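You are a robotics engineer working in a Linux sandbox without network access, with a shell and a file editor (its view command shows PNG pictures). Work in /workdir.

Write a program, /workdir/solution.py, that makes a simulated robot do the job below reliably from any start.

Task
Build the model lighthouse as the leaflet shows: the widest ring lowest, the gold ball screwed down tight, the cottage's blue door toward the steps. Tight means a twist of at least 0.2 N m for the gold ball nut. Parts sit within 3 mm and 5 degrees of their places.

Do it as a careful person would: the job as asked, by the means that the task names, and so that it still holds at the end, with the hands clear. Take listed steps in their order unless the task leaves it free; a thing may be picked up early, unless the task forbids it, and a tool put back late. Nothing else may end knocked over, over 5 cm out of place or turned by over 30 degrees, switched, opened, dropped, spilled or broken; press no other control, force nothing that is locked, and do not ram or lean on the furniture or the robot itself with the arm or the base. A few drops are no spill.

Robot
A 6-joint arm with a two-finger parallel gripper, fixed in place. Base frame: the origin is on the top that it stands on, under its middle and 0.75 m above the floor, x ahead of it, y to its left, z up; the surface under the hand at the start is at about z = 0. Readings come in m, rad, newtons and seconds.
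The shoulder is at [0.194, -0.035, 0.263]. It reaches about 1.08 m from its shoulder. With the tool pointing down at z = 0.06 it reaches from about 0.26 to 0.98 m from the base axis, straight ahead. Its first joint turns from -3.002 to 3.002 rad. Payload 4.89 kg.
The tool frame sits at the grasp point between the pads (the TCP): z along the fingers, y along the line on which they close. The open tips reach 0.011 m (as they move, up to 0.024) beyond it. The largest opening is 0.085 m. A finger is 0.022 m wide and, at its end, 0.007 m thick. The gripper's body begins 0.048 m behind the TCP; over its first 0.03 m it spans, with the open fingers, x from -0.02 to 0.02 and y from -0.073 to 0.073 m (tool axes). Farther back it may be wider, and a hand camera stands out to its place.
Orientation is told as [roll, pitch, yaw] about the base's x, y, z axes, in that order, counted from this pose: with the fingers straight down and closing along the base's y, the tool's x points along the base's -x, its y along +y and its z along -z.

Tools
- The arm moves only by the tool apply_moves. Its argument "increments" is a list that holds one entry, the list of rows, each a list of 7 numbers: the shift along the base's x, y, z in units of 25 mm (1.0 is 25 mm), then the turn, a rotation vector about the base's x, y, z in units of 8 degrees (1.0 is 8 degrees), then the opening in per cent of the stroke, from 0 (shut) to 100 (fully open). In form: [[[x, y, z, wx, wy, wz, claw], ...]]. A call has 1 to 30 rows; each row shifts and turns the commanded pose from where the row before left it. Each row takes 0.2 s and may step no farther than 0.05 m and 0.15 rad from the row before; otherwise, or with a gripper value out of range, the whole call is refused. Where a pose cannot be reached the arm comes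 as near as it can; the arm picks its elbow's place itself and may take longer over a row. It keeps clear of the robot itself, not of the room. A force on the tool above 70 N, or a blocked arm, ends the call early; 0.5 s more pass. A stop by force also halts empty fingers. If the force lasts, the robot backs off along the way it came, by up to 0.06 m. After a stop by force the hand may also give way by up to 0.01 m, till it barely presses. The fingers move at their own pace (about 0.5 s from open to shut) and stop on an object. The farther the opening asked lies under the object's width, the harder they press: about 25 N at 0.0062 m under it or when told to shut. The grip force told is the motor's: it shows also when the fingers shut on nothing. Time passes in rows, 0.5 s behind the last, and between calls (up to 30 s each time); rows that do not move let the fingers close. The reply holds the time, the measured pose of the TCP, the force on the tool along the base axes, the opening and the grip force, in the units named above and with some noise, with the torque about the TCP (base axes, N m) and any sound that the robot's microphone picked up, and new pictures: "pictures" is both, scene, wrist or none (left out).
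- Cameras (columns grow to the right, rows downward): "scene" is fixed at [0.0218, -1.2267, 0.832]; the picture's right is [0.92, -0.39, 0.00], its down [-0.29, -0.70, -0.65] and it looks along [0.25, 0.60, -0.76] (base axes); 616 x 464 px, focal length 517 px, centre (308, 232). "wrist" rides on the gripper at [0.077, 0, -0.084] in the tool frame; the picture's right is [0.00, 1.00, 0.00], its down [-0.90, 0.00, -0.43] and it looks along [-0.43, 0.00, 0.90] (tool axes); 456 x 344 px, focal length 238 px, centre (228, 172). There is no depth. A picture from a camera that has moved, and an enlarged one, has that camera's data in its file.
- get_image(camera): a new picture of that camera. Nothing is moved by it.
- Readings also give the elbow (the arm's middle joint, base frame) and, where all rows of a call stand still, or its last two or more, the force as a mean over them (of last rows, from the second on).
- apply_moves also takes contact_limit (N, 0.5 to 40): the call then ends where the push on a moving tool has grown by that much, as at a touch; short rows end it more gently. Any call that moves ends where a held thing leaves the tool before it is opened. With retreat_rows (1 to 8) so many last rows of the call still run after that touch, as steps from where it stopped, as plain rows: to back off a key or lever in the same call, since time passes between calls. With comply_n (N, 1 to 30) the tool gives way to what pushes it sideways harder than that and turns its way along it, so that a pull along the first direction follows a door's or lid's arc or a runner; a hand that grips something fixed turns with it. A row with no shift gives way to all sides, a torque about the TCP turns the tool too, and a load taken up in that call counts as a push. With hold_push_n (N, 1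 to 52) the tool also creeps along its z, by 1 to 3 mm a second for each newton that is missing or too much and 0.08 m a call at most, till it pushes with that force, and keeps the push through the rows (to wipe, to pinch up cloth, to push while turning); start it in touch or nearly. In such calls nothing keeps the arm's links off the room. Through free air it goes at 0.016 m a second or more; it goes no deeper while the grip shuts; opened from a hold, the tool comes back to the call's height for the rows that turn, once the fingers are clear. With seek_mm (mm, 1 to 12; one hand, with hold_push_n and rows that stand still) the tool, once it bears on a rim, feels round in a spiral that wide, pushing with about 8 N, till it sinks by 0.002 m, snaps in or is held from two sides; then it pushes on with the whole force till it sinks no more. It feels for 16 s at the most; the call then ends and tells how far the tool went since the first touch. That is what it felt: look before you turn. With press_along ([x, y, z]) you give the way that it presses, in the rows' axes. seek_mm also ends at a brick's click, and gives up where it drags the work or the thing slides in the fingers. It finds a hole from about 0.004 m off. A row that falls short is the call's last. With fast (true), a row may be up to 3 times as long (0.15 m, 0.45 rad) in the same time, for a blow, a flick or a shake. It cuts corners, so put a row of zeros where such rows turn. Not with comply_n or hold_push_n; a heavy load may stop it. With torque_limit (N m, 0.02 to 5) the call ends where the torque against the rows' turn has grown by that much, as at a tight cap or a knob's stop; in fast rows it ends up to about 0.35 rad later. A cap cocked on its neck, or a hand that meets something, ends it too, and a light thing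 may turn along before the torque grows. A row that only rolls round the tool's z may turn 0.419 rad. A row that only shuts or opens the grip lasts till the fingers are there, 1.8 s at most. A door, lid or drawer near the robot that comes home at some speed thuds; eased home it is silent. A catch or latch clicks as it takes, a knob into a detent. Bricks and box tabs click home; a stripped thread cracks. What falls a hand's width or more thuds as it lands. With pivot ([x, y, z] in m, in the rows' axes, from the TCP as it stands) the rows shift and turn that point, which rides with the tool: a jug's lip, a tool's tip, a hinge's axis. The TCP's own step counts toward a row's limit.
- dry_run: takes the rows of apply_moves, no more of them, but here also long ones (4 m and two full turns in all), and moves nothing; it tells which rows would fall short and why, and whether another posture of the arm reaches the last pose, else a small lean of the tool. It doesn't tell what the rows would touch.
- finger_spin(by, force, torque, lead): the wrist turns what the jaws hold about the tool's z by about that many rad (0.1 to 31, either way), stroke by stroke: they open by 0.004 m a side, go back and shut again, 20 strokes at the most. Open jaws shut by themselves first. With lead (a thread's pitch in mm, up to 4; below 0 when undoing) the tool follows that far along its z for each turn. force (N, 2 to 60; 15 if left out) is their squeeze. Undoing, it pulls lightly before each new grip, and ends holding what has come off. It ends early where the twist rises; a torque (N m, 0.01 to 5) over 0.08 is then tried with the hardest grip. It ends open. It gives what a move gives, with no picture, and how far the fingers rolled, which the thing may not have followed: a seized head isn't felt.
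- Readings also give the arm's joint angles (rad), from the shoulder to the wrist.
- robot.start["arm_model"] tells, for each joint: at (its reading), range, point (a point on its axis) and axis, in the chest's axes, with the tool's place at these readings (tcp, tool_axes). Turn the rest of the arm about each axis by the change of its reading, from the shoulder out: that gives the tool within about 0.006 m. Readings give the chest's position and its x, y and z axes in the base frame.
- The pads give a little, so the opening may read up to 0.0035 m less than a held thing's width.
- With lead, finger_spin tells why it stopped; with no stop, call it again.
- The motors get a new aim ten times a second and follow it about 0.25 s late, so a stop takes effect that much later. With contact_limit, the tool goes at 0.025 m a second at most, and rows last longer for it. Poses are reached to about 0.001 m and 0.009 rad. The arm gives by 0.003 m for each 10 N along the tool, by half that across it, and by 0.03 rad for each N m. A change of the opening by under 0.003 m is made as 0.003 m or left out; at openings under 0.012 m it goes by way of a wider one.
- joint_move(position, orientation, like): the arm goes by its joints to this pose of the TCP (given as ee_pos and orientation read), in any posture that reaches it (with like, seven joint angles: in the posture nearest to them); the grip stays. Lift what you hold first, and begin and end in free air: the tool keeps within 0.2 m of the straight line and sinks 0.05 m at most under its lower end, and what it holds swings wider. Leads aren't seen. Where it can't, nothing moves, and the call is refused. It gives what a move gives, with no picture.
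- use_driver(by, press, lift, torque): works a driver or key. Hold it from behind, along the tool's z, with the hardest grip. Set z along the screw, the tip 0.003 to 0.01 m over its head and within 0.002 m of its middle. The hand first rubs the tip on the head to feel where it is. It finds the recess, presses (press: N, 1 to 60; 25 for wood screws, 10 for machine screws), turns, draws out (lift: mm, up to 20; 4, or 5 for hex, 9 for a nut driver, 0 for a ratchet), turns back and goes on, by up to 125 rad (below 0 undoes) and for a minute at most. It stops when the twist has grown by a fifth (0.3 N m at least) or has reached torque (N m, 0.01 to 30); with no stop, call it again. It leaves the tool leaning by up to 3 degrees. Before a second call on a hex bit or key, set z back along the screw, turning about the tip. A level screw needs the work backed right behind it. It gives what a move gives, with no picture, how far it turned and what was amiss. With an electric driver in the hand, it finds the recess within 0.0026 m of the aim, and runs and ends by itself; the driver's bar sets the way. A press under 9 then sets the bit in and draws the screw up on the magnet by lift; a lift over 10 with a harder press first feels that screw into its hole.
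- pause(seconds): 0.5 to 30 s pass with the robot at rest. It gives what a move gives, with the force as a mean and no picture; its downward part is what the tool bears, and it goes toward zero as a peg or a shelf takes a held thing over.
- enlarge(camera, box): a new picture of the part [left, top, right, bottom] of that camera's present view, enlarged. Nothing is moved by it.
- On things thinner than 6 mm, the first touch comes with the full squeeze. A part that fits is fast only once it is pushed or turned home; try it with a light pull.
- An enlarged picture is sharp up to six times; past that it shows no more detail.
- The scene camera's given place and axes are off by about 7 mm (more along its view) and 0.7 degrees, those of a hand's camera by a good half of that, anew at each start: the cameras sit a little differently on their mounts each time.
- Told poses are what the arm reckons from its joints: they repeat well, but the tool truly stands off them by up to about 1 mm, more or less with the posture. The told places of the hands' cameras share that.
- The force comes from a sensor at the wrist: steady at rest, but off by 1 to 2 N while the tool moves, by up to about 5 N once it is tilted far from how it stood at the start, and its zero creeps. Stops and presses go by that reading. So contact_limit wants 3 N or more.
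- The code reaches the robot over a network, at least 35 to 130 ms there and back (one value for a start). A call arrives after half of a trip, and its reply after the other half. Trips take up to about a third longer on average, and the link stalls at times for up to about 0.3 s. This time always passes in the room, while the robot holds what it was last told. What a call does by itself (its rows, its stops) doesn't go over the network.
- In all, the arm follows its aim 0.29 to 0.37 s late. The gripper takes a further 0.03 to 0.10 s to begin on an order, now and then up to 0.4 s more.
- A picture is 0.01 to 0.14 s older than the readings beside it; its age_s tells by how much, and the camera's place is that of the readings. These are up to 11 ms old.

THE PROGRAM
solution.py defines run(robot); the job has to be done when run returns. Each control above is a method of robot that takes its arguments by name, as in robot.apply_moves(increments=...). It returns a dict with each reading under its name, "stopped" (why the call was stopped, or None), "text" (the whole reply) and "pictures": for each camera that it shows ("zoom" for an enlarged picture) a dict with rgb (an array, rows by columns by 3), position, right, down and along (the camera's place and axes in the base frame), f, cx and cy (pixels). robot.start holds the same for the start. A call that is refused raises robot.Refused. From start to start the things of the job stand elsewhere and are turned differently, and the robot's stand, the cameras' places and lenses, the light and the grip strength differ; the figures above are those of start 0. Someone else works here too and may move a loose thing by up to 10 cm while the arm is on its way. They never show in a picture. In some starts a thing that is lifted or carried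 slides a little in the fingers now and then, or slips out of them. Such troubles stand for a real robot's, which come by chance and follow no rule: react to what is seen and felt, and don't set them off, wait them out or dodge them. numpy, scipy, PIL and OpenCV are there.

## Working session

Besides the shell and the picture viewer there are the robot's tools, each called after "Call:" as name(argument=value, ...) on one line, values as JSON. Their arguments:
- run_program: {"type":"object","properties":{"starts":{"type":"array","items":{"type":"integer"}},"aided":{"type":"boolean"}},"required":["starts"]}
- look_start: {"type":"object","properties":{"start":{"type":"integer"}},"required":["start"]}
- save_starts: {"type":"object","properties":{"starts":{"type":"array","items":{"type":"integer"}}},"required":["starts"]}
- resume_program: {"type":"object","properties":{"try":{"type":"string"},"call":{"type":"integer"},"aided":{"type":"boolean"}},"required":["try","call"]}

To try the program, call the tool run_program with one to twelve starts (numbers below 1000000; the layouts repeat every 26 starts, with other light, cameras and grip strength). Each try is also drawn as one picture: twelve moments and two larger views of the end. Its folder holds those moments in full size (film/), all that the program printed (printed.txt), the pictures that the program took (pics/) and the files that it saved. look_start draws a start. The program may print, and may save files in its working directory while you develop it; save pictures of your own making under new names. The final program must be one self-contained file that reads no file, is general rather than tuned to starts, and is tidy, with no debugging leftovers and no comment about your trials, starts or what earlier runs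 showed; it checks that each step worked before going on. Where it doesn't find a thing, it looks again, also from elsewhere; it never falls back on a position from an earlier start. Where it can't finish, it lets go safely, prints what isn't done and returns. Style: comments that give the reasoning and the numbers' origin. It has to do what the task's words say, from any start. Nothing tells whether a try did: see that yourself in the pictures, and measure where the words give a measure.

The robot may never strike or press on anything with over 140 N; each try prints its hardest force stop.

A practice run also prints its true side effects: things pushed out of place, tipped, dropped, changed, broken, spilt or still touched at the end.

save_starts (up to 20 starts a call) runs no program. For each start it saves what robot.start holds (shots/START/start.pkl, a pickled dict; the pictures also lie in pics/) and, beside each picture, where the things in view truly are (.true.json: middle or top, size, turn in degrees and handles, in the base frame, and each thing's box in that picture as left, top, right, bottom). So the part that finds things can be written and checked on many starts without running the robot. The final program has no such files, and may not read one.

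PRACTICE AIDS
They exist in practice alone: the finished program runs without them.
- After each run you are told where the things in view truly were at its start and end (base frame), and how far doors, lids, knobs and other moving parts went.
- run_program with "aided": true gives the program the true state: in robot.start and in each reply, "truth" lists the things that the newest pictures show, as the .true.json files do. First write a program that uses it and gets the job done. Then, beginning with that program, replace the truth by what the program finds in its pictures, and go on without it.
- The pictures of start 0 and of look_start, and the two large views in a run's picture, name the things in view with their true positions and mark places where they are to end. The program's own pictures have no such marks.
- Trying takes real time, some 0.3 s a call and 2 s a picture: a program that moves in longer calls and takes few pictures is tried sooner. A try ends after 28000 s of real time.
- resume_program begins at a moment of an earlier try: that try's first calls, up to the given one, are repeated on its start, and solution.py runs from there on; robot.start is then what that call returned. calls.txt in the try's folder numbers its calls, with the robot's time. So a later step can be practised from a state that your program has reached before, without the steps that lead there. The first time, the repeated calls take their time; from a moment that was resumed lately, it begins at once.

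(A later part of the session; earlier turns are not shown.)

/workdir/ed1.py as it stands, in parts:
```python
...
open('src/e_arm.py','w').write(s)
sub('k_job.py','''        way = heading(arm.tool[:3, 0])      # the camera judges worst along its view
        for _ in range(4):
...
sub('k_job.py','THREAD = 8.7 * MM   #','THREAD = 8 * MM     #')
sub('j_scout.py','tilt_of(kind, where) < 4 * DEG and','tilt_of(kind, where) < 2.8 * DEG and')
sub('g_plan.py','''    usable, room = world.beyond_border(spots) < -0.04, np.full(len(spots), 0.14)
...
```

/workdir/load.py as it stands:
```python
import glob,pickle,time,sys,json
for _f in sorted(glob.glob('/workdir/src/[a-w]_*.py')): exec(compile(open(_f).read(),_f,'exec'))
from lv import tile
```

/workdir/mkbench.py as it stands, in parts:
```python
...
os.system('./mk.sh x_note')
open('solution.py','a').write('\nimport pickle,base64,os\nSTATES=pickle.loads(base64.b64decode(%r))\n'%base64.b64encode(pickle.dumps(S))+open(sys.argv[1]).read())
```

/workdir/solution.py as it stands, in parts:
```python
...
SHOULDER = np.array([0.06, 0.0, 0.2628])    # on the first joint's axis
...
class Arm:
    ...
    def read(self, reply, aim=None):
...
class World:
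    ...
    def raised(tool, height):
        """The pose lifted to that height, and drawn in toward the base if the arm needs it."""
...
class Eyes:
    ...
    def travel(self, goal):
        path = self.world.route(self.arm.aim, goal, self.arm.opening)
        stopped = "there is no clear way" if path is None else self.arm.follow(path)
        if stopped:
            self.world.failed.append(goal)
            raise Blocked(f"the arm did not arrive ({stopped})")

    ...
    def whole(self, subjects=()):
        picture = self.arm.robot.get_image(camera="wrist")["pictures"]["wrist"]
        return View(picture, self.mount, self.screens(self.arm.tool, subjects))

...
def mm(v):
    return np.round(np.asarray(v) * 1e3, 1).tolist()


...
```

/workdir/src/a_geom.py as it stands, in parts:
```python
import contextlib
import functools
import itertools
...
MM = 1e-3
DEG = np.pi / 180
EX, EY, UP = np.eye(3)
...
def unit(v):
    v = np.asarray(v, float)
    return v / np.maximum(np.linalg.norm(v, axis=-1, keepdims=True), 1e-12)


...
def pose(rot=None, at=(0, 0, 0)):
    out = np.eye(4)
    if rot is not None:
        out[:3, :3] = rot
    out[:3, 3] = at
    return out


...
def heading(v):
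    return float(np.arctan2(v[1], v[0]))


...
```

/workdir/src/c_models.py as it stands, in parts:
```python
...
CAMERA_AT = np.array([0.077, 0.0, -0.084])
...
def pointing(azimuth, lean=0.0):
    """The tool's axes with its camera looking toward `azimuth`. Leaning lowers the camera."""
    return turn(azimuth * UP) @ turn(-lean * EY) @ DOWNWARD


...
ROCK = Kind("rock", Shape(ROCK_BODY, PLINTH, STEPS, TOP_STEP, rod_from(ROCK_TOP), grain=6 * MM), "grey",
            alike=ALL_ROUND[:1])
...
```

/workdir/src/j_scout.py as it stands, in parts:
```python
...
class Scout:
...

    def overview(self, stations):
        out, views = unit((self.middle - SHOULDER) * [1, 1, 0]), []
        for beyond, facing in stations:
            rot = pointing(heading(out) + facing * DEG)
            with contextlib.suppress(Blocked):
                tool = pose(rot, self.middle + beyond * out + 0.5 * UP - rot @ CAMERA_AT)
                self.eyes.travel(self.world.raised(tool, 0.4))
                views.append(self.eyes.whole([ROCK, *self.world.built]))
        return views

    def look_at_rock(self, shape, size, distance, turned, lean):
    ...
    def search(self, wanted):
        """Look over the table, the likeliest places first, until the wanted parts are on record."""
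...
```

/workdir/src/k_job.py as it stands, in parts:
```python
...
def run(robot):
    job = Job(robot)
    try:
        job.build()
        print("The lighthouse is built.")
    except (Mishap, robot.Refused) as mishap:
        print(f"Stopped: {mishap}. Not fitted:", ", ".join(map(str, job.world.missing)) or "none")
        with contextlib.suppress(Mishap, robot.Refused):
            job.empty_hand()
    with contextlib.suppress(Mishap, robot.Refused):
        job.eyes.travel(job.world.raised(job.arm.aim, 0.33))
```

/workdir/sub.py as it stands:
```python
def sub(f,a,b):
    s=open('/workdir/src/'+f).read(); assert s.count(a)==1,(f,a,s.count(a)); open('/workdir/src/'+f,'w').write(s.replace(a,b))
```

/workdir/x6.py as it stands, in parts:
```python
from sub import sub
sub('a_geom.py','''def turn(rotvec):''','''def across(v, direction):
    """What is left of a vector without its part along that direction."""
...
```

```bash
cd /workdir && cat src/b_shape.py src/d_view.py
```

```text
# ----------------------------------------------------------------------------
# Shapes. Each can tell which points lie inside it, which edges a camera would
# see on it, and gives points on its skin for clearance checks.
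# ----------------------------------------------------------------------------

class Lathe:
    """A solid of revolution about z. The profile is (radius, height) in mm,
    anticlockwise. Corners blunter than `crease` show only as an outline.
    A corner in a straight run is a painted line. Without `floor` its lower
    end is a mere cut, with no edge."""

    def __init__(self, profile, crease=28 * DEG, step=2.0 * MM, floor=True):
        self.profile = np.array(profile, float) * MM
        self.step, self.floor = step, floor
        ahead = np.roll(self.profile, -1, 0) - self.profile
        self.normal = unit(np.c_[ahead[:, 1], -ahead[:, 0]])
        bend = (self.normal * np.roll(self.normal, 1, 0)).sum(1)
        self.sharp = (bend < np.cos(crease)) | (bend > 0.99999)
        self.low = self.profile.min(0) * [0, 1] - [0, MM]
        self.cell = 0.1 * MM
        size = np.ceil((self.profile.max(0) + MM - self.low) / self.cell).astype(int)
        self.solid = np.zeros(size[::-1], np.uint8)
        cv2.fillPoly(self.solid, [np.round((self.profile - self.low) / self.cell).astype(np.int32)], 1)
        # Shrunk a little, so that an edge does not hide itself.
        self.solid = cv2.erode(self.solid, np.ones((5, 5), np.uint8))

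    def inside(self, points):
        col = np.minimum(np.hypot(points[..., 0], points[..., 1]) / self.cell, self.solid.shape[1] - 1)
        row = np.clip((points[..., 2] - self.low[1]) / self.cell, 0, self.solid.shape[0] - 1)
        return self.solid[row.astype(int), col.astype(int)] > 0

    def edges(self, eye):
        points, tangents = [], []
        rho, toward = max(np.hypot(eye[0], eye[1]), 1e-9), heading(eye)
        for k, (r, z) in enumerate(self.profile):
            if r > 0 and (self.floor or z > self.profile[0, 1]):
                count = max(20, int(2 * np.pi * r / self.step))
                phi = (np.arange(count) + 0.5) * 2 * np.pi / count
                facing = [n[0] * (rho * np.cos(phi - toward) - r) + n[1] * (eye[2] - z) > 0
                          for n in (self.normal[k - 1], self.normal[k])]
                if self.sharp[k]:
                    phi = phi[facing[0] | facing[1]]
                else:
                    phi = phi[facing[0] != facing[1]]
                points.append(np.c_[r * np.cos(phi), r * np.sin(phi), np.full(len(phi), z)])
                tangents.append(np.c_[-np.sin(phi), np.cos(phi), np.zeros(len(phi))])
            # The two lines at which the view grazes the cone up to the next corner.
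            nr, nz = self.normal[k]
            if nr > 0.05:
                graze = (r - nz * (eye[2] - z) / nr) / rho
                if abs(graze) < 1:
                    r1, z1 = self.profile[(k + 1) % len(self.profile)]
                    for side in (-1, 1):
                        out = level(toward + side * np.arccos(graze))
                        a, b = r * out + z * UP, r1 * out + z1 * UP
                        points.append(line_points(a, b, self.step))
                        tangents.append(np.tile(unit(b - a), (len(points[-1]), 1)))
        return np.vstack(points), np.vstack(tangents)

    def skin(self, step):
        out = []
        for a, b in zip(self.profile, np.roll(self.profile, -1, 0)):
            for r, z in np.vstack([a, line_points(a, b, step)[:int(np.linalg.norm(b - a) > step) * 99]]):
                phi = np.linspace(0, 2 * np.pi, max(1, int(2 * np.pi * r / step)), endpoint=False)
                out.append(np.c_[r * np.cos(phi), r * np.sin(phi), np.full(len(phi), z)])
        return np.vstack(out)


class Block:
    """A convex solid given by its corners (mm). `shown` picks the edges to look for."""

    def __init__(self, corners, step=2.0 * MM, shown=None):
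        self.corners = np.array(corners, float) * MM
        hull = ConvexHull(self.corners)
        self.faces = hull.simplices
        self.planes = np.unique(np.round(hull.equations, 6), axis=0)
        points, tangents, sides = [np.zeros((0, 3))], [np.zeros((0, 3))], [np.zeros((0, 2, 4))]
        for i, j in itertools.combinations(range(len(self.faces)), 2):
            shared = np.intersect1d(self.faces[i], self.faces[j])
            if len(shared) == 2 and hull.equations[i, :3] @ hull.equations[j, :3] < 0.97:
                a, b = self.corners[shared]
                if shown is None or shown(a / MM, b / MM):
                    points.append(line_points(a, b, step))
                    tangents.append(np.tile(unit(b - a), (len(points[-1]), 1)))
                    sides.append(np.tile(hull.equations[[i, j]], (len(points[-1]), 1, 1)))
        self.points, self.tangents, self.sides = map(np.concatenate, (points, tangents, sides))

    def inside(self, points):
        return (points @ self.planes[:, :3].T + self.planes[:, 3] < -0.2 * MM).all(-1)

    def edges(self, eye):
        seen = (self.sides @ np.append(eye, 1) > 0).any(1)
        return self.points[seen], self.tangents[seen]

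    def hull(self):
        return Hull.around(self.corners, self.planes[:, :3])

    def skin(self, step):
        out = [self.corners]
        for a, b, c in self.corners[self.faces]:
            n = int(max(np.linalg.norm(b - a), np.linalg.norm(c - a), np.linalg.norm(c - b)) / step) + 1
            i, j = np.nonzero(np.add.outer(np.arange(n + 1), np.arange(n + 1)) <= n)
            out.append(a + np.outer(i / n, b - a) + np.outer(j / n, c - a))
        return np.vstack(out)


class Lines:
    """Edges without a body (mm). With `facing` they show from that side only."""

    def __init__(self, lines, step=2.0 * MM, facing=None):
        lines = np.array(lines, float) * MM
        runs = [line_points(a, b, step) for a, b in lines]
        self.points = np.vstack(runs)
        self.tangents = np.vstack([np.tile(unit(b - a), (len(run), 1)) for (a, b), run in zip(lines, runs)])
        self.facing = facing

    def inside(self, points):
        return np.zeros(points.shape[:-1], bool)

    def edges(self, eye):
        if self.facing is None:
            return self.points, self.tangents
        seen = unit(eye - self.points) @ self.facing > 0.15
        return self.points[seen], self.tangents[seen]

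    def skin(self, step):
        return np.zeros((0, 3))


class Shape:
    """Several solids as one thing."""

    def __init__(self, *solids, grain=3 * MM):
        self.solids = solids
        self.round = all(isinstance(solid, Lathe) for solid in solids)
        points = np.vstack([s.skin(grain) for s in solids])
        self.skin = points[np.unique(np.round(points / grain * 1.3), axis=0, return_index=True)[1]]
        self.outer = points[ConvexHull(points).vertices]
        self.hull = Hull.around(self.outer)
        self.middle = (points.min(0) + points.max(0)) / 2
        self.radius = float(np.linalg.norm(points - self.middle, axis=1).max())

    def hides(self, points, eye, steps=44):
        """Which of the points this thing hides from the eye (all in its own frame)."""
        ray = unit(eye - points)
        offset = points - self.middle
        mid = -(offset * ray).sum(1)
        half = np.sqrt(np.maximum(mid ** 2 - (offset ** 2).sum(1) + self.radius ** 2, 0))
        near = np.maximum(mid - half, 0)
        far = np.minimum(mid + half, np.linalg.norm(eye - points, axis=1))
        hidden = far > near
        if hidden.any():
            # Steps are short near the point, where thin walls matter most.
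            share = np.linspace(0.04, 1, steps) ** 1.5
            along = near[hidden, None] + (far - near)[hidden, None] * share
            probes = points[hidden, None] + along[..., None] * ray[hidden, None]
            hidden[hidden] = np.any([s.inside(probes).any(1) for s in self.solids], axis=0)
        return hidden

    def edges(self, eye, most=None):
        points, tangents = map(np.vstack, zip(*[s.edges(eye) for s in self.solids]))
        if most and len(points) > most:
            some = np.linspace(0, len(points) - 1, most).astype(int)
            points, tangents = points[some], tangents[some]
        seen = ~self.hides(points, eye)
        return points[seen], tangents[seen]


class Hull:
    """A convex stand-in for a thing, for clearances and for what it hides."""

    # 16 directions round the axis at three heights, and the poles: within 2 % on a cylinder.
    SIDES = np.array([np.cos(e) * level(a) + np.sin(e) * UP for a in np.arange(16) * np.pi / 8
                      for e in (-np.pi / 4, 0, np.pi / 4)] + [UP, -UP])

    def __init__(self, normals, limits, middle, radius):
        self.normals, self.limits, self.middle, self.radius = normals, limits, middle, radius

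    @classmethod
    def around(cls, points, sides=SIDES):
        middle = (points.min(0) + points.max(0)) / 2
        return cls(sides, (points @ sides.T).max(0), middle, np.linalg.norm(points - middle, axis=1).max())

    def at(self, where):
        normals = self.normals @ where[:3, :3].T
        return Hull(normals, self.limits + normals @ where[:3, 3], apply(where, self.middle), self.radius)

    def grown(self, by):
        return Hull(self.normals, self.limits + by, self.middle, self.radius + by)

    def distance(self, points):
        return (points @ self.normals.T - self.limits).max(-1)

    def cuts(self, points, eye):
        """Which sight lines from these points to the eye pass through it."""
        room = self.limits - points @ self.normals.T
        rate = (eye - points) @ self.normals.T
        share = room / np.where(np.abs(rate) < 1e-12, 1e-12, rate)
        enters = np.where(rate < 0, share, 0).max(1)
        leaves = np.where(rate >= 0, share, 1).min(1)
        return np.maximum(enters, 0) < np.minimum(leaves, 1)


def box(x, y, z):
    return list(itertools.product(x, y, z))


def loop(points):
    return [(a, b) for a, b in zip(points, list(points[1:]) + [points[0]])]


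# ----------------------------------------------------------------------------
# Pictures, and fitting a shape's edges to them
# ----------------------------------------------------------------------------

class Mount:
    """How a camera truly sits: a shift and a turn (its own axes) from where it is told to be."""

    def __init__(self):
        self.error = np.zeros(6)

    def pose(self):
        return pose(turn(self.error[3:]), self.error[:3])


class View:
    """A picture with its camera. `screens` are the hulls of things that may block the view."""

    def __init__(self, picture, mount, screens=()):
        self.picture, self.mount, self.screens = picture, mount, list(screens)
        self.rgb = np.asarray(picture["rgb"], np.float32)
        # Edges are sought on a square-root scale, on which dark ones count as much as bright ones.
        self.tone = 20 * np.sqrt(self.rgb + 8)
        self.f = picture["f"]
        self.centre = np.array([picture["cx"], picture["cy"]]) - 0.5    # pixel k spans k to k + 1
        self.size = np.array(self.rgb.shape[1::-1])
        left, _, right = np.linalg.svd(np.c_[picture["right"], picture["down"], picture["along"]])
        self.told = pose(left @ right, picture["position"])
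        self._blurred, self._open = {}, None

    @property
    def eye(self):
        return self.told @ self.mount.pose()

    def project(self, points):
        local = apply(inverse(self.eye), points)
        return self.centre + self.f * local[..., :2] / np.maximum(local[..., 2:], 1e-3)

    def frames(self, pixels, margin=0):
        return ((pixels >= margin) & (pixels <= self.size - 1 - margin)).all(-1)

    def ray(self, pixels):
        flat = (np.asarray(pixels, float) - self.centre) / self.f
        return np.concatenate([flat, np.ones_like(flat[..., :1])], -1) @ self.eye[:3, :3].T

    def on_level(self, pixels, height):
        """Where the rays through these pixels meet a level plane."""
        ray, eye = self.ray(pixels), self.eye[:3, 3]
        return eye + ray * ((height - eye[2]) / np.minimum(ray[..., 2:], -1e-3))

    def scale(self, point):
        """Pixels to the metre at that point."""
        return self.f / max(apply(inverse(self.eye), point)[2], 0.02)

    def tones(self, pixels, sigma):
        sigma = round(2 * sigma) / 2
        if sigma not in self._blurred:
            self._blurred[sigma] = cv2.GaussianBlur(self.tone, (0, 0), sigma)
        flat = np.asarray(pixels, np.float32).reshape(-1, pixels.shape[-2], 2)
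        out = cv2.remap(self._blurred[sigma], flat, None, cv2.INTER_LINEAR, borderMode=cv2.BORDER_REPLICATE)
        return out.reshape(pixels.shape[:-1] + (3,))

    def colours(self, pixels):
        return (self.tones(pixels, 1.0) / 20) ** 2 - 8

    def shows(self, pixels):
        """Which of these pixels are in the picture and not taken up by the hand."""
        if self._open is None:
            every = np.stack(np.meshgrid(*[np.arange(0, n, 4) for n in self.size]), -1)
            near = self.eye[:3, 3] + 0.15 * unit(self.ray(every))
            self._open = ~self.blocked(near.reshape(-1, 3)).reshape(every.shape[:2])
            self._open = cv2.erode(self._open.astype(np.uint8), np.ones((5, 5), np.uint8)) > 0
        cells = np.clip(pixels / 4 + 0.5, 0, np.array(self._open.shape[::-1]) - 1).astype(int)
        return self.frames(pixels) & self._open[cells[..., 1], cells[..., 0]]

    def blocked(self, points):
        out = np.zeros(len(points), bool)
        for hull in self.screens:
            out |= hull.cuts(points, self.eye[:3, 3])
        return out


def direction_of(view, point):
    return unit(view.eye[:3, 3] - point)


class Trace:
    """A shape's edge points in one view, each with the picture's edges that lie near it."""

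    CHOICES = 3

    def __init__(self, view, shape, where, reach):
        self.view = view
        local, tangent = shape.edges(apply(inverse(where), view.eye[:3, 3]))
        self.expected = len(local)
        points = apply(where, local)
        pixels = view.project(points)
        along = view.project(points + 0.1 * MM * tangent @ where[:3, :3].T) - pixels
        self.scale = view.f / np.maximum(apply(inverse(view.eye), points)[:, 2], 0.02)
        # An edge seen end-on has no direction in the picture.
        keep = view.frames(pixels, 3) & (np.linalg.norm(along, axis=1) > 0.02 * MM * self.scale)
        keep[keep] = ~view.blocked(points[keep])
        self.local, self.pixels, self.scale = local[keep], pixels[keep], self.scale[keep]
        along = unit(along[keep])
        self.normal = np.c_[-along[:, 1], along[:, 0]]
        self.offset = self.strength = np.zeros((0, self.CHOICES))
        if len(self.local):
            self._search(along, reach * np.median(self.scale) + 2.5)

    def _search(self, along, reach_px):
        stride = max(1.0, reach_px / 24)
        count = int(reach_px / stride) + 2
        steps = np.arange(-count, count + 1) * stride
        line = self.pixels[:, None] + steps[:, None] * self.normal[:, None]
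        rows = [self.view.tones(line + k * stride * along[:, None], stride) for k in (-1.5, 0, 1.5)]
        mean = sum(rows) / 3
        across = np.linalg.norm(mean[:, 2:] - mean[:, :-2], axis=2) / 2
        # A true edge changes across its line, not along it: this drops edges that merely cross.
        lengthwise = np.linalg.norm(rows[2] - rows[0], axis=2)[:, 1:-1] / 3
        before, here, after = across[:, :-2], across[:, 1:-1], across[:, 2:]
        peak = (here >= before) & (here > after) & self.view.frames(line[:, 2:-2], 1)
        strength = np.where(peak, np.maximum(here - 2 * lengthwise[:, 1:-1], 0), 0)
        offset = steps[2:-2] + stride * 0.5 * (before - after) / np.minimum(before - 2 * here + after, -1e-6)
        best = np.argsort(-strength, axis=1)[:, :self.CHOICES]
        self.offset = np.take_along_axis(offset, best, 1)
        # Grain and wood figure stay under about 2 grey levels a pixel; from 8 on an edge is plain.
        self.strength = np.clip((np.take_along_axis(strength, best, 1) - 1.5) / 6, 0, 1)

    def misfit(self, where, slack):
        """Each point's distance (m) from its likeliest edge, and how far that match is trusted."""
        moved = ((self.view.project(apply(where, self.local)) - self.pixels) * self.normal).sum(1)
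        off = (moved[:, None] - self.offset) / self.scale[:, None]
        trust = self.strength * np.exp(-0.5 * off ** 2 / (slack ** 2 + (0.6 / self.scale[:, None]) ** 2))
        best = trust.argmax(1)[:, None]
        return np.take_along_axis(off, best, 1)[:, 0], np.take_along_axis(trust, best, 1)[:, 0]

    def slopes(self, where):
        """How the misfits change with the thing's pose and with the camera's mount."""
        points, eye = apply(where, self.local), self.view.eye
        seen = apply(inverse(eye), points)
        push = np.c_[self.normal, -(self.normal * seen[:, :2]).sum(1) / seen[:, 2]]
        world = push @ eye[:3, :3].T
        return np.c_[world, np.cross(points - where[:3, 3], world)], -np.c_[push, np.cross(seen, push)]


class Fit:
    """A pose with its evidence. The pictures hold `count` of the shape's edge points, which is
    the share `seen` of them all; the share `score` of these lie on an edge, and `weakest` in the worst picture."""

    def __init__(self, where, shifts, trusts, expected):
        trust = np.concatenate(trusts)
        self.pose, self.shifts, self.count = where, shifts, len(trust)
        self.score, self.seen = float(trust.sum() / max(len(trust), 12)), len(trust) / max(expected, 1)
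        self.weakest = min(one.sum() / max(len(one), 12) for one in trusts)

    @property
    def latest(self):
        """The pose as the arm reckons it in the posture of the last view."""
        return shifted(self.pose, self.shifts[-1])


def best_fit(fits):
    return max(fits, key=lambda one: one.score)


FREE = np.array([0.02, 0.02, 0.02, 0.5, 0.5, 0.5])      # how far a pose may stray from its guess
FLAT = np.array([0.02, 0.02, 1e-3, 1e-4, 1e-4, 0.5])    # ... when the thing is known to lie level
ON_TABLE = FLAT * [1, 1, 0.01, 1, 1, 1]                 # ... and its height is to serve as the datum


def fit(shape, guess, views, reach, spread=FREE, finest=0.15 * MM, mount=None):
    """Pull the shape's edges onto the pictures' edges, from up to `reach` away.

    The arm's told pose is off by up to a millimetre, differently for each view, so every
    view may shift by about that much. With `mount`, the camera's seat is
    solved for too (the task gives about 4 mm and 0.4 degrees for it)."""
    where, shifts = guess.copy(), np.zeros((len(views), 3))
    slack, last = reach / 2, 0
    while last < 2:
        last += slack <= finest
        # While the match is loose the views must agree, or each would settle on whatever edge is nearest.
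        play = 0.6 * MM if len(views) > 1 and slack < 0.7 * MM else 1e-6
        sigma = np.r_[spread, np.array([4, 4, 6]) * MM, [0.4 * DEG] * 3, [play] * shifts.size]
        traces = [Trace(view, shape, shifted(where, shift), 2.5 * slack) for view, shift in zip(views, shifts)]
        for _ in range(3):
            state = np.r_[step_between(guess, where), mount.error if mount else np.zeros(6), shifts.ravel()]
            normal, pull = np.diag(sigma ** -2.0), state / sigma ** 2
            if shape.round:     # its turn about its own axis cannot be seen, so it is held
                normal[3:6, 3:6] += 1e10 * np.outer(where[:3, 2], where[:3, 2])
            for k, trace in enumerate(traces):
                if len(trace.local) < 8:
                    continue
                off, trust = trace.misfit(shifted(where, shifts[k]), slack)
                by_pose, by_mount = trace.slopes(shifted(where, shifts[k]))
                rows = np.zeros((len(off), len(sigma)))
                rows[:, :6], rows[:, 12 + 3 * k:15 + 3 * k] = by_pose, by_pose[:, :3]
                if mount:
                    rows[:, 6:12] = by_mount
                # Neighbouring points err together: a view counts as 60 measurements at the most.
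                weight = trust * min(1, 60 / len(off)) / ((slack / 2) ** 2 + (0.3 / trace.scale) ** 2)
                normal += rows.T @ (rows * weight[:, None])
                pull += rows.T @ (off * weight)
            step = -np.linalg.solve(normal, pull)
            where, shifts = nudged(where, step[:6]), shifts + step[12:].reshape(-1, 3)
            if mount:
                mount.error = mount.error + step[6:12]
        slack = max(slack * 0.6, finest)
    trusts = [trace.misfit(shifted(where, shift), 1.5 * finest)[1] for trace, shift in zip(traces, shifts)]
    return Fit(where, shifts, trusts, sum(trace.expected for trace in traces))
```

```bash
cd /workdir && cat src/h_search.py src/h_sweep.py src/h_tell.py; python3 -m pyflakes --version
```

```text
# ----------------------------------------------------------------------------
# Finding a part's pose from its rough place
# ----------------------------------------------------------------------------

class EdgeMap:
    """How plain an edge is, by place and direction, at a grain of `cell` metres near the point."""

    DIRECTIONS = 8

    def __init__(self, view, point, cell):
        self.view = view
        shrink = min(1.0, 1 / (cell * view.scale(point)))
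        size = np.maximum(np.round(view.size * shrink).astype(int), 8)
        self.shrink = size / view.size
        small = cv2.GaussianBlur(cv2.resize(view.tone, tuple(size), interpolation=cv2.INTER_AREA), (0, 0), 0.6)
        gx, gy = cv2.Sobel(small, -1, 1, 0, scale=1 / 8), cv2.Sobel(small, -1, 0, 1, scale=1 / 8)
        xx, xy, yy = (gx * gx).sum(2), (gx * gy).sum(2), (gy * gy).sum(2)
        planes = []
        for a in np.arange(self.DIRECTIONS) * np.pi / self.DIRECTIONS:
            c, s = np.cos(a), np.sin(a)
            across = np.sqrt(np.abs(c * c * xx + 2 * c * s * xy + s * s * yy))
            along = np.sqrt(np.abs(s * s * xx - 2 * c * s * xy + c * c * yy))
            strength = np.clip((across - 1.7 * along - 1.5) / 8, 0, 1).astype(np.float32)
            planes.append(np.pad(cv2.GaussianBlur(strength, (0, 0), 0.8), 1))
        self.planes = np.array(planes)

    def scores(self, shape, where, offsets, most=90):
        """The sum of the edge strength under the shape's edges for each offset, and their count."""
        view = self.view
        local, tangent = shape.edges(apply(inverse(where), view.eye[:3, 3]), most)
        points = apply(where, local)
        seen = view.frames(view.project(points)) & ~view.blocked(points)
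        points, tangent = points[seen], tangent[seen] @ where[:3, :3].T
        pixels, middle = view.project(points), apply(where, shape.middle)
        along = view.project(points + MM * tangent) - pixels
        plane = np.round(np.arctan2(along[:, 0], -along[:, 1]) / np.pi * self.DIRECTIONS).astype(int)
        moved = pixels[:, None] + (view.project(middle + offsets) - view.project(middle))
        cells = np.clip((moved + 0.5) * self.shrink + 1, 0, np.array(self.planes.shape[:0:-1]) - 1).astype(int)
        return self.planes[plane[:, None] % self.DIRECTIONS, cells[..., 1], cells[..., 0]].sum(0), len(points)


def slide(shape, where, maps, span, step, lifts):
    """The best (score, pose) among level shifts of up to `span`, at each of these heights."""
    steps = np.arange(-round(span / step), round(span / step) + 1) * step
    offsets = np.array(box(steps, steps, lifts))
    sums, counts = zip(*[edges.scores(shape, where, offsets) for edges in maps])
    scores = sum(sums) / max(sum(counts), 30)
    return scores.max(), shifted(where, offsets[scores.argmax()])


TIPS = [turn(tilt * level(a)) for tilt, count in ((11 * DEG, 6), (21 * DEG, 10), (30 * DEG, 14))
        for a in np.arange(count) * 2 * np.pi / count]


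def rough_poses(kind, spot, views, span, floors):
    """Likely (score, pose) of the part near the spot, the best first.

    It lies on one of its sides, on one of the floors; over a board's edge it tips by up to 30 degrees."""
    maps = [EdgeMap(view, spot, 1.5 * MM) for view in views]
    level_ones = []
    for rest in kind.rests:
        spins = 1 if kind.round and abs(rest[2]) > 0.99 else 24 if kind.round else 36
        for a in np.arange(spins) * 2 * np.pi / spins:
            where = kind.resting(turn(a * UP) @ swing(rest, -UP), spot)
            level_ones.append(slide(kind.shape, where, maps, span, 1.5 * MM, floors))
    level_ones.sort(key=lambda found: -found[0])
    out = list(level_ones)
    # Tipped, a part matches its level picture poorly, so the upright pose is always tried.
    upright = [found for found in level_ones if found[1][2, 2] > 0.99]
    for _, where in distinct(kind, level_ones[:1] + upright, 2):
        for tip in TIPS:
            tipped = kind.resting(tip @ where[:3, :3], apply(where, kind.shape.middle), min(floors))
            out.append(slide(kind.shape, tipped, maps, 9 * MM, 1.5 * MM, (0, 3 * MM)))
    return sorted(out, key=lambda found: -found[0])


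def look_alike(kind, a, b, apart):
    """Whether two poses of a part are near enough for a fit to go from one to the other."""
    middle = kind.shape.middle
    axes = (2,) if kind.round else (0, 2)
    # Turned end for end, the cottage, its roof, the lens and the glass have the same edges.
    same = [(a[:3, k] @ b[:3, k]) for k in axes]
    same = [abs(c) if k == 0 or kind in (LENS, GLASS, COTTAGE) else c for c, k in zip(same, axes)]
    return np.linalg.norm(apply(a, middle) - apply(b, middle)) < 3 * MM and min(same) > np.cos(apart)


def distinct(kind, candidates, count, apart=9 * DEG):
    out = []
    for candidate in candidates:
        if len(out) < count and not any(look_alike(kind, candidate[1], other[1], apart) for other in out):
            out.append(candidate)
    return out


def levelled(kind, where, floors):
    """The nearest pose in which the part lies flat on one of its sides, or None if it is tipped."""
    down = -where[2, :3]
    if kind.round:
        rests = kind.rests @ turn(heading(down) * UP).T
    else:
        rests = np.vstack([kind.rests @ alike[:3, :3].T for alike in kind.alike])
    rest = rests[np.argmax(rests @ down)]
    if angle(rest, down) > (20 if kind is NUT and rest[2] < -0.99 else 6) * DEG:
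        return None
    rot = swing(where[:3, :3] @ rest, -UP) @ where[:3, :3]
    middle = apply(where, kind.shape.middle)
    return min((kind.resting(rot, middle, floor) for floor in floors),
               key=lambda flat: abs(apply(flat, kind.shape.middle)[2] - middle[2]))


def polish(kind, where, views, reach, floors, finest=0.15 * MM):
    """Fit freely; then take the level pose instead if it explains the pictures about as well."""
    found = fit(kind.shape, where, views, reach, finest=finest)
    flat = levelled(kind, found.pose, floors)
    if flat is not None:
        flat = fit(kind.shape, flat, views, max(1.5 * MM, 3 * finest), FLAT, finest)
        flat.score += 0.04
        found = best_fit([found, flat])
    lowest = apply(found.pose, kind.shape.outer)[:, 2].min()
    if not min(floors) - 3 * MM < lowest < max(floors) + 4 * MM:
        found.score *= 0.6
    return found


def find_pose(kind, spot, views, span, floors, tries=5, finest=0.15 * MM):
    candidates = rough_poses(kind, spot, views, span, floors)
    upright = [candidate for candidate in candidates if candidate[1][2, 2] > 0.99]
    return best_fit(polish(kind, where, views, 3 * MM, floors, finest)
                    for _, where in distinct(kind, upright[:1] + candidates, tries))


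AXES = [np.sin(tilt) * level(a) + np.cos(tilt) * UP for tilt in np.arange(13) * 15 * DEG
        for a in np.linspace(0, 2 * np.pi, max(1, round(24 * np.sin(tilt))), endpoint=False)]


def find_collar(where, views, floors):
    """The nut's attitude shows only by its small collar, so every axis is tried at a fine grain.

    Its round outline fits any attitude fairly well. So the length of edge that a pose explains
    is counted, not its share, less the 0.3 of it that a pose explains by chance."""
    middle, cell = middle_of(NUT, where), 0.7 * MM
    maps = [EdgeMap(view, middle, cell) for view in views]
    offsets = cell * np.array(box(range(-6, 7), range(-6, 7), (0,)))
    candidates = []
    for rot in (swing(UP, axis) for axis in AXES):
        start = pose(rot, middle - rot @ NUT.shape.middle)
        # At this grain the views do not agree on the place, so each is matched by itself.
        matches = [edges.scores(NUT.shape, start, offsets, most=None) for edges in maps]
        candidates.append((sum(sums.max() - 0.3 * count for sums, count in matches),
                           shifted(start, np.mean([offsets[sums.argmax()] for sums, _ in matches], axis=0))))
    chosen = distinct(NUT, candidates[:1] + sorted(candidates, key=lambda found: -found[0]), 12, 20 * DEG)
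    return max((polish(NUT, start, views, 3 * MM, floors) for _, start in [(0, where)] + chosen),
               key=lambda one: one.count * (one.score - 0.3))


def squared_up(kind, where):
    """A round part's pose with its y axis level, so that one of its grips closes level."""
    if not kind.round:
        return where
    z = where[:3, 2]
    y = unit(np.cross(UP, z if abs(z[2]) < 0.9995 else where[:3, 3] - SHOULDER))
    y = unit(y - (y @ z) * z)
    return pose(np.c_[np.cross(y, z), y, z], where[:3, 3])


# ----------------------------------------------------------------------------
# Finding the large things (rock, boards, leaflet) anywhere on the table
# ----------------------------------------------------------------------------

def paleness(rgb):
    """Blue over red: about 0.25 on the table, 0.45 on a board, and 0.7 to 1 on grey and white."""
    return np.minimum(rgb[..., 2] / np.maximum(rgb[..., 0], 40), 0.75)


def wood_paleness(rgb):
    pale = paleness(rgb)
    return np.where((pale < 0.65) & (rgb[..., 1] > 0.55 * rgb[..., 0]), pale, np.nan)


def printed_paper(rgb):
    """1 where a bright pale sheet bears print. The wall has no print, and the floor is darker."""
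    grey = rgb.mean(2)
    paper = (paleness(rgb) > 0.65) & (grey > 0.75 * np.percentile(rgb[..., 0], 90))
    ink = cv2.morphologyEx(grey, cv2.MORPH_BLACKHAT, np.ones((9, 9), np.uint8)) > 0.25 * grey
    sheet = cv2.morphologyEx(paper.astype(np.uint8), cv2.MORPH_CLOSE, np.ones((15, 15), np.uint8))
    return sheet * np.minimum(cv2.blur((ink * sheet).astype(np.float32), (41, 41)) / 0.05, 1)


def rim_pairs(corners, width):
    """Pairs of points, one just inside and one just outside, round an anticlockwise outline (mm)."""
    pairs = []
    for a, b in loop(np.array(corners) * MM):
        out = unit(np.cross(b - a, UP))
        pairs += [(point - width * out, point + width * out) for point in line_points(a, b, 0.025)]
    return np.array(pairs)


def leaflet_pairs():
    """Along its foot and up both sides, and from its face to the table in front."""
    rise = np.array([191, 0, 266]) / 266
    face = [(z * rise + y * EY, -18 * EX + y * EY) for y in np.linspace(-190, 190, 12) for z in (20, 80)]
    sides = [(z * rise + s * 190 * EY, z * rise + s * 232 * EY) for s in (-1, 1) for z in range(20, 180, 20)]
    return np.array(face + sides) * MM


class Landmark:
    """A large thing, known by how much more of some `measure` it shows than what lies round it."""

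    def __init__(self, kind, pairs, measure, contrast, least_edges):
        self.kind, self.pairs, self.measure = kind, pairs, measure
        self.contrast, self.least_edges = contrast, least_edges

    def find(self, views, centre, count):
        """The poses of up to `count` of it. A true one shows 0.7 or more of the full contrast."""
        fits = [self.refit(where, views) for score, where in itertools.islice(self.sweep(views, centre), 3)
                if score > 0.62]
        if count == 1:
            fits.sort(key=lambda one: -one.score)
        return [one.pose for one in fits if one.score > self.least_edges][:count]

    def sweep(self, views, centre, half=0.65, cell=6 * MM):
        """Try its outline at every place and turn. Yields the best poses, each well apart from the others."""
        margin = int(np.linalg.norm(self.pairs[..., :2], axis=-1).max() / cell) + 2
        count = 2 * int(half / cell) + 1
        steps = (np.arange(count + 2 * margin) - margin - count // 2) * cell
        grid = np.stack(np.broadcast_arrays(centre[0] + steps[:, None], centre[1] + steps, 0), -1)
        images = [self.measure(view.rgb).astype(np.float32) / self.contrast for view in views]

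        @functools.lru_cache(None)
        def layer(height):
            total, number = 0, 0
            for view, image in zip(views, images):
                pixels = view.project(grid + height * UP).astype(np.float32)
                value = cv2.remap(image, pixels, None, cv2.INTER_LINEAR)
                seen = view.shows(pixels) & ~np.isnan(value)
                total, number = total + np.where(seen, value, 0), number + seen
            return (np.where(number > 0, total, np.nan) / np.maximum(number, 1)).astype(np.float32)

        def under(point):
            i, j = np.round(point[:2] / cell).astype(int) + margin
            return layer(round(point[2], 2))[i:i + count, j:j + count]

        turns = np.arange(0, 360 // len(self.kind.alike), 4) * DEG
        scores = np.array([sum(np.nan_to_num(np.clip(under(inner) - under(outer), -1, 1))
                               for inner, outer in self.pairs @ turn(a * UP).T) for a in turns]) / len(self.pairs)
        while scores.max() > 0.2:
            k, i, j = np.unravel_index(scores.argmax(), scores.shape)
            yield float(scores.max()), pose(turn(turns[k] * UP), grid[i + margin, j + margin])
            apart = np.abs(wrap((turns - turns[k]) * len(self.kind.alike))) > 45 * DEG
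            scores[~apart, max(i - 10, 0):i + 11, max(j - 10, 0):j + 11] = 0

    def refit(self, where, views):
        """Fit its edges, starting from a few poses round this rough one."""
        middle = apply(where, self.kind.shape.middle)
        starts = [turned_about(where, middle, a * DEG * UP) for a in (0, -4, 4, -9, 9)]
        starts += [shifted(where, 0.018 * side * where[:3, 1]) for side in (-1, 1)]
        return best_fit(fit(self.kind.shape, start, views, 9 * MM, ON_TABLE, 1.5 * MM) for start in starts)


ROCK_SIGN = Landmark(ROCK, rim_pairs(ROCK_BODY.corners[ROCK_BODY.corners[:, 2] == 0] / MM + 10 * UP, 12 * MM),
                     paleness, 0.35, 0.3)
BOARD_SIGN = Landmark(BOARD, rim_pairs([(-130, -90, 8), (130, -90, 8), (130, 90, 8), (-130, 90, 8)], 10 * MM),
                      wood_paleness, 0.12, 0.0)
LEAFLET_SIGN = Landmark(LEAFLET, leaflet_pairs(), printed_paper, 0.8, 0.3)


# ----------------------------------------------------------------------------
# Noticing the small parts, and telling which is which
# ----------------------------------------------------------------------------

# The ranges of green over red, blue over red, and red against the wood round it. They are taken
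# with the rock as neutral grey, and leave room for glare and shade.
COLOURS = {"white": ((0.83, 1.2), (0.68, 1.4), (0.55, 9)), "red": ((0, 0.52), (0, 0.5), (0.35, 9)),
           "brick": ((0.45, 0.67), (0, 0.48), (0.4, 9)), "dark": ((0.8, 1.4), (0.6, 1.9), (0, 0.5)),
           "yellow": ((0.72, 0.9), (0, 0.3), (0.4, 9)), "gold": ((0.58, 0.745), (0, 0.3), (0.35, 9)),
           "glass": ((0.78, 1.1), (0.5, 1.1), (0.4, 1.1)), "wood": ((0.6, 0.88), (0, 0.68), (0.55, 9))}


def grey_of(rock, views):
    """The colour of the rock's top, relative to its red: the camera's colour cast."""
    points = apply(rock, np.array(box(np.linspace(10, 60, 6), np.linspace(-45, 25, 8), (ROCK_TOP,))) * MM)
    colour = np.median(np.vstack([view.colours(view.project(points)) for view in views]), axis=0)
    return colour / colour[0]


def has_colour(name, colours, view, grey):
    r, g, b = np.moveaxis(colours / grey, -1, 0) + 1
    measures = (g / r, b / r, r / np.median(view.rgb[::4, ::4, 0]))
    return np.all([(low <= value) & (value <= high) for value, (low, high) in zip(measures, COLOURS[name])], axis=0)


def around(spot, radii):
    return np.array([spot + r * level(a) for r in radii for a in np.arange(0, 2 * np.pi, 0.004 / r)])


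def busy_map(view, grid, cell, grey):
    """For each point of a level grid: the plain edges there as a tensor (xx, xy, yy), and whether
    it is white or red, which is all that shows in the middle of a large ring."""
    pixels = view.project(grid)
    top = view.tones(pixels, max(0.6 * cell * view.scale(grid.mean((0, 1))), 0.5))
    gx, gy = cv2.Sobel(top, -1, 1, 0, scale=1 / 8), cv2.Sobel(top, -1, 0, 1, scale=1 / 8)
    tensor = np.stack([(gx * gx).sum(2), (gx * gy).sum(2), (gy * gy).sum(2)], -1)
    power = tensor[..., 0] + tensor[..., 2] + 1e-6
    tensor *= (np.clip((np.sqrt(power) - 5) / 6, 0, 1) / power)[..., None]
    plain = [has_colour(name, view.colours(pixels), view, grey) for name in ("white", "red")]
    return np.dstack([tensor, plain[0] | plain[1]]) * view.shows(pixels)[..., None]


def unexplained_spots(view, world, grey):
    """Yields places where edges run in more than one direction and no known thing accounts for them.

    The world is asked anew each time, so a part that has been told is not reported twice."""
    cell, count, eye = 1.5 * MM, 480, view.eye[:3, 3]
    steps = (np.arange(count) - count // 2) * cell
    grid = (view.on_level(view.centre * [1, 0.65], BOARD_TOP + MM)
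            + np.stack(np.broadcast_arrays(steps[:, None], steps, 0), -1))
    busy = busy_map(view, grid, cell, grey)
    coarse = grid[1::3, 1::3].reshape(-1, 3)

    def fine(mask):
        return np.kron(mask.reshape(count // 3, -1), np.ones((3, 3), bool))

    def hidden(points, hulls):
        return np.any([hull.grown(5 * MM).cuts(points, eye) for hull in hulls], axis=0)

    # Passed over: what is far off or seen at a slant, the boards' rims, and the rock but for its flat top.
    rock = [hull.at(world.rock) for hull in ROCK_HULLS]
    on_rock = hidden(coarse, rock[:1])
    busy[..., 3] *= ~fine(on_rock)
    half_way_down = view.on_level(view.project(coarse), ROCK_TOP * MM) - ROCK_TOP / 2 * MM * UP
    ignored = on_rock & (rock[0].distance(half_way_down) > (1 - ROCK_TOP / 2) * MM)
    ignored |= hidden(coarse, rock[1:]) | (world.beyond_border(coarse) > 0.13) | (unit(eye - coarse)[:, 2] < 0.6)
    for where in world.boards:
        ignored |= np.abs(beyond_board(where, coarse)) < 5 * MM
    while True:
        free = ~fine(ignored | hidden(coarse, world.hulls(without=[BOARD, ROCK])))
        xx, xy, yy, plain = np.moveaxis(cv2.GaussianBlur(busy * free[..., None], (0, 0), 0.013 / cell), -1, 0)
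        # Parts come to 0.12 or more; shadows, glare and wood figure seldom to 0.08.
        notable = free * ((xx + yy) / 2 - np.hypot((xx - yy) / 2, xy) + 0.15 * plain)
        if notable.max() < 0.085:
            return
        peak = grid.reshape(-1, 3)[notable.argmax()]
        ignored |= np.linalg.norm(coarse - peak, axis=1) < 0.022
        spot, ring = view.on_level(view.project(peak), 0.02), around(peak, [0.045])
        ring = ring[~hidden(ring, world.hulls(without=[BOARD])) & view.shows(view.project(ring))]
        on_table = len(ring) < 20 or has_colour("wood", view.colours(view.project(ring)), view, grey).mean() > 0.35
        if on_table and view.shows(view.project(around(spot, [0.033]))).mean() > 0.85:
            yield spot


def covered(view, spots):
    """At which of these spots the search for unexplained ones would have noticed a part."""
    rim = np.array([0.042 * level(a) for a in np.arange(8) * np.pi / 4])
    return (view.shows(view.project(spots[:, None] + rim)).all(1) & ~view.blocked(spots)
            & (unit(view.eye[:3, 3] - spots)[:, 2] > 0.68))


def colour_of(kind, where, view):
    points = kind.shape.skin[::3]
    points = apply(where, points[~kind.shape.hides(points, apply(inverse(where), view.eye[:3, 3]))])
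    return np.median(view.colours(view.project(points)), axis=0)


def identify(kinds, spot, view, floors, grey):
    """Yields each (kind, fit) whose shape and colour can explain an enlarged picture of the spot."""
    near = view.colours(view.project(around(spot, np.arange(4, 30, 4) * MM)))
    for kind in kinds:
        if has_colour(kind.colour, near, view, grey).mean() > 0.04:
            one = find_pose(kind, spot, [view], 21 * MM, floors, tries=8 if kind in (LENS, GLASS) else 3, finest=0.3 * MM)
            if one.seen > 0.5 and has_colour(kind.colour, colour_of(kind, one.pose, view), view, grey):
                yield kind, one
python3.13: No module named pyflakes
```

```bash
cd /workdir && cat > ed2.py <<'EOF'
from sub import sub
sub('j_scout.py','''    def overview(self, stations):
        out, views = unit((self.middle - SHOULDER) * [1, 1, 0]), []
        for beyond, facing in stations:
            rot = pointing(heading(out) + facing * DEG)
            with contextlib.suppress(Blocked):
                tool = pose(rot, self.middle + beyond * out + 0.5 * UP - rot @ CAMERA_AT)
                self.eyes.travel(self.world.raised(tool, 0.4))
                views.append(self.eyes.whole([ROCK, *self.world.built]))
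        return views
''','''    def go_high(self, beyond, facing):
        """Bring the camera 0.5 m over the table. The fingers are then 0.17 m over the rod."""
        out = unit((self.middle - SHOULDER) * [1, 1, 0])
        rot = pointing(heading(out) + facing * DEG)
        self.eyes.travel(self.world.raised(pose(rot, self.middle + beyond * out + 0.5 * UP - rot @ CAMERA_AT), 0.4))

    def overview(self, stations):
        views = []
        for station in stations:
            with contextlib.suppress(Blocked):
                self.go_high(*station)
                views.append(self.eyes.whole([ROCK, *self.world.built]))
        return views
''')
sub('k_job.py','''        job.eyes.travel(job.world.raised(job.arm.aim, 0.33))''','''        job.scout.go_high(-0.25, 0)     # hands clear: up, and back toward the robot''')
sub('k_job.py','''        print("The lighthouse is built.")''','''        print(f"The lighthouse is built, and its gold ball tightened to {job.TIGHT} N m.")''')
sub('b_shape.py','''    """Edges without a body (mm). With `facing` they show from that side only."""

    def __init__(self, lines, step=2.0 * MM, facing=None):''','''    """Edges without a body (mm)."""

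    def __init__(self, lines, step=2.0 * MM):''')
sub('b_shape.py','''        self.facing = facing
''','')
sub('b_shape.py','''        if self.facing is None:
            return self.points, self.tangents
        seen = unit(eye - self.points) @ self.facing > 0.15
        return self.points[seen], self.tangents[seen]
''','''        return self.points, self.tangents
''')
sub('a_geom.py','import contextlib\n','''"""Builds the model lighthouse in the leaflet's order.

Everything is found with the hand's camera, by fitting the edges of the kit's known shapes to its pictures.
The rock is found first, and also serves to calibrate that camera. Each part in turn is then

  1. looked at closely, and gripped in a way that suits both where it lies and its seat
     (if there is no such grip, it is first set down more handily),
  2. watched in the fingers, in case it slides,
  3. aimed by a fresh look at its guide, and lowered by touch,
  4. checked on its seat by two more pictures.

The gold ball is screwed down until the wrist feels it tight. After any mishap the hand is emptied,
and the part is looked for and taken anew. Lengths are in metres unless they are said to be in mm.
"""

import contextlib
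''')
EOF
grep -n "facing" src/c_models.py src/h_*.py; python3 ed2.py && cat > final.py <<'EOF'
import glob,re,ast,collections
text=''.join(open(f).read() for f in sorted(glob.glob('src/[a-w]_*.py')))
lines=[l for l in text.split('\n') if not re.match(r'\s*(note\(|self\.where_to =)',l)]
text='\n'.join(lines).rstrip('\n')+'\n'
assert not re.search(r'\b(note|mm|describe)\(|where_to|robot\.n\b',text)
tree=ast.parse(text)
open('solution.py','w').write(text)
words=collections.Counter(re.findall(r'\w+',re.sub(r'#.*','',text)))
for n in ast.walk(tree):
    if isinstance(n,(ast.FunctionDef,ast.ClassDef)) and words[n.name]<2 and not n.name.startswith('__'): print('unused def',n.name)
    if isinstance(n,ast.FunctionDef):
        st={x.id for x in ast.walk(n) if isinstance(x,ast.Name) and isinstance(x.ctx,ast.Store)}|{a.arg for a in n.args.args}
        ld={x.id for x in ast.walk(n) if isinstance(x,ast.Name) and isinstance(x.ctx,ast.Load)}
        if st-ld-{'_','self'}: print('unused in',n.name,st-ld-{'_','self'})
st={x.attr for x in ast.walk(tree) if isinstance(x,ast.Attribute) and isinstance(x.ctx,ast.Store)}
ld={x.attr for x in ast.walk(tree) if isinstance(x,ast.Attribute) and isinstance(x.ctx,ast.Load)}
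print('unused attrs',st-ld)
names={x.id for x in ast.walk(tree) if isinstance(x,ast.Name) and isinstance(x.ctx,ast.Load)}|ld
print('unused globals',[x.id for n in tree.body if isinstance(n,ast.Assign) for t in n.targets for x in ast.walk(t) if isinstance(x,ast.Name) and x.id not in names],
      [n.name for n in ast.walk(tree) if isinstance(n,(ast.FunctionDef,ast.ClassDef)) and n.name not in names and not n.name.startswith('__')])
print(len(lines),'lines; long:',[(i+1,len(l)) for i,l in enumerate(lines) if len(l)>120])
EOF
python3 final.py && python3 -c "import solution"
```

```text
unused in edges {'eye'}
unused in skin {'step'}
unused attrs {'picture'}
unused globals ['PAD_LENGTH'] []
2368 lines; long: [(514, 128), (1201, 122), (1213, 121), (1665, 122), (1873, 122), (1930, 123), (1961, 121), (1985, 121)]
```

```bash
cd /workdir && awk 'length>120{print NR": "$0}' solution.py; grep -n "self.picture\|\.picture\b" src/*.py ut.py | head; grep -n "spread\b" src/j_scout.py | head -3
```

```text
514:                     side_grips(58, (7, 20), (90,)) + side_grips(44, (6, 11), leans=(0, 15, 25, 65, 90)) + chimney_grips(GABLED),
1201:     tools, backed, costs = tools[usable], backed[usable], np.maximum(discomfort(joints), discomfort(joints_above))[usable]
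1213:         way = [shifted(tools[k], h * UP) for h in np.r_[0, np.arange(15 * MM, rise, 0.04), rise]] + [backed[k]] * leaving
1665:             one = find_pose(kind, spot, [view], 21 * MM, floors, tries=8 if kind in (LENS, GLASS) else 3, finest=0.3 * MM)
1873:             news = [kind for kind in fits if kind not in world.loose or fits[kind].score > self.score_to_move(kind, spot)]
1930:             found = best_fit([find_pose(kind, spot, views, 15 * MM, world.floors(spot), 8 if kind in (LENS, GLASS) else 5),
1961:         views = [self.eyes.look(point, size, [guide], from_direction(side * rot[:, 1]), 0.16, [rot]) for side in (-1, 1)]
1985:         """Whether the part is on its seat, by two pictures from the side. If it is not, it goes on record as it lies."""
src/d_view.py:21:        self.picture, self.mount, self.screens = picture, mount, list(screens)
```

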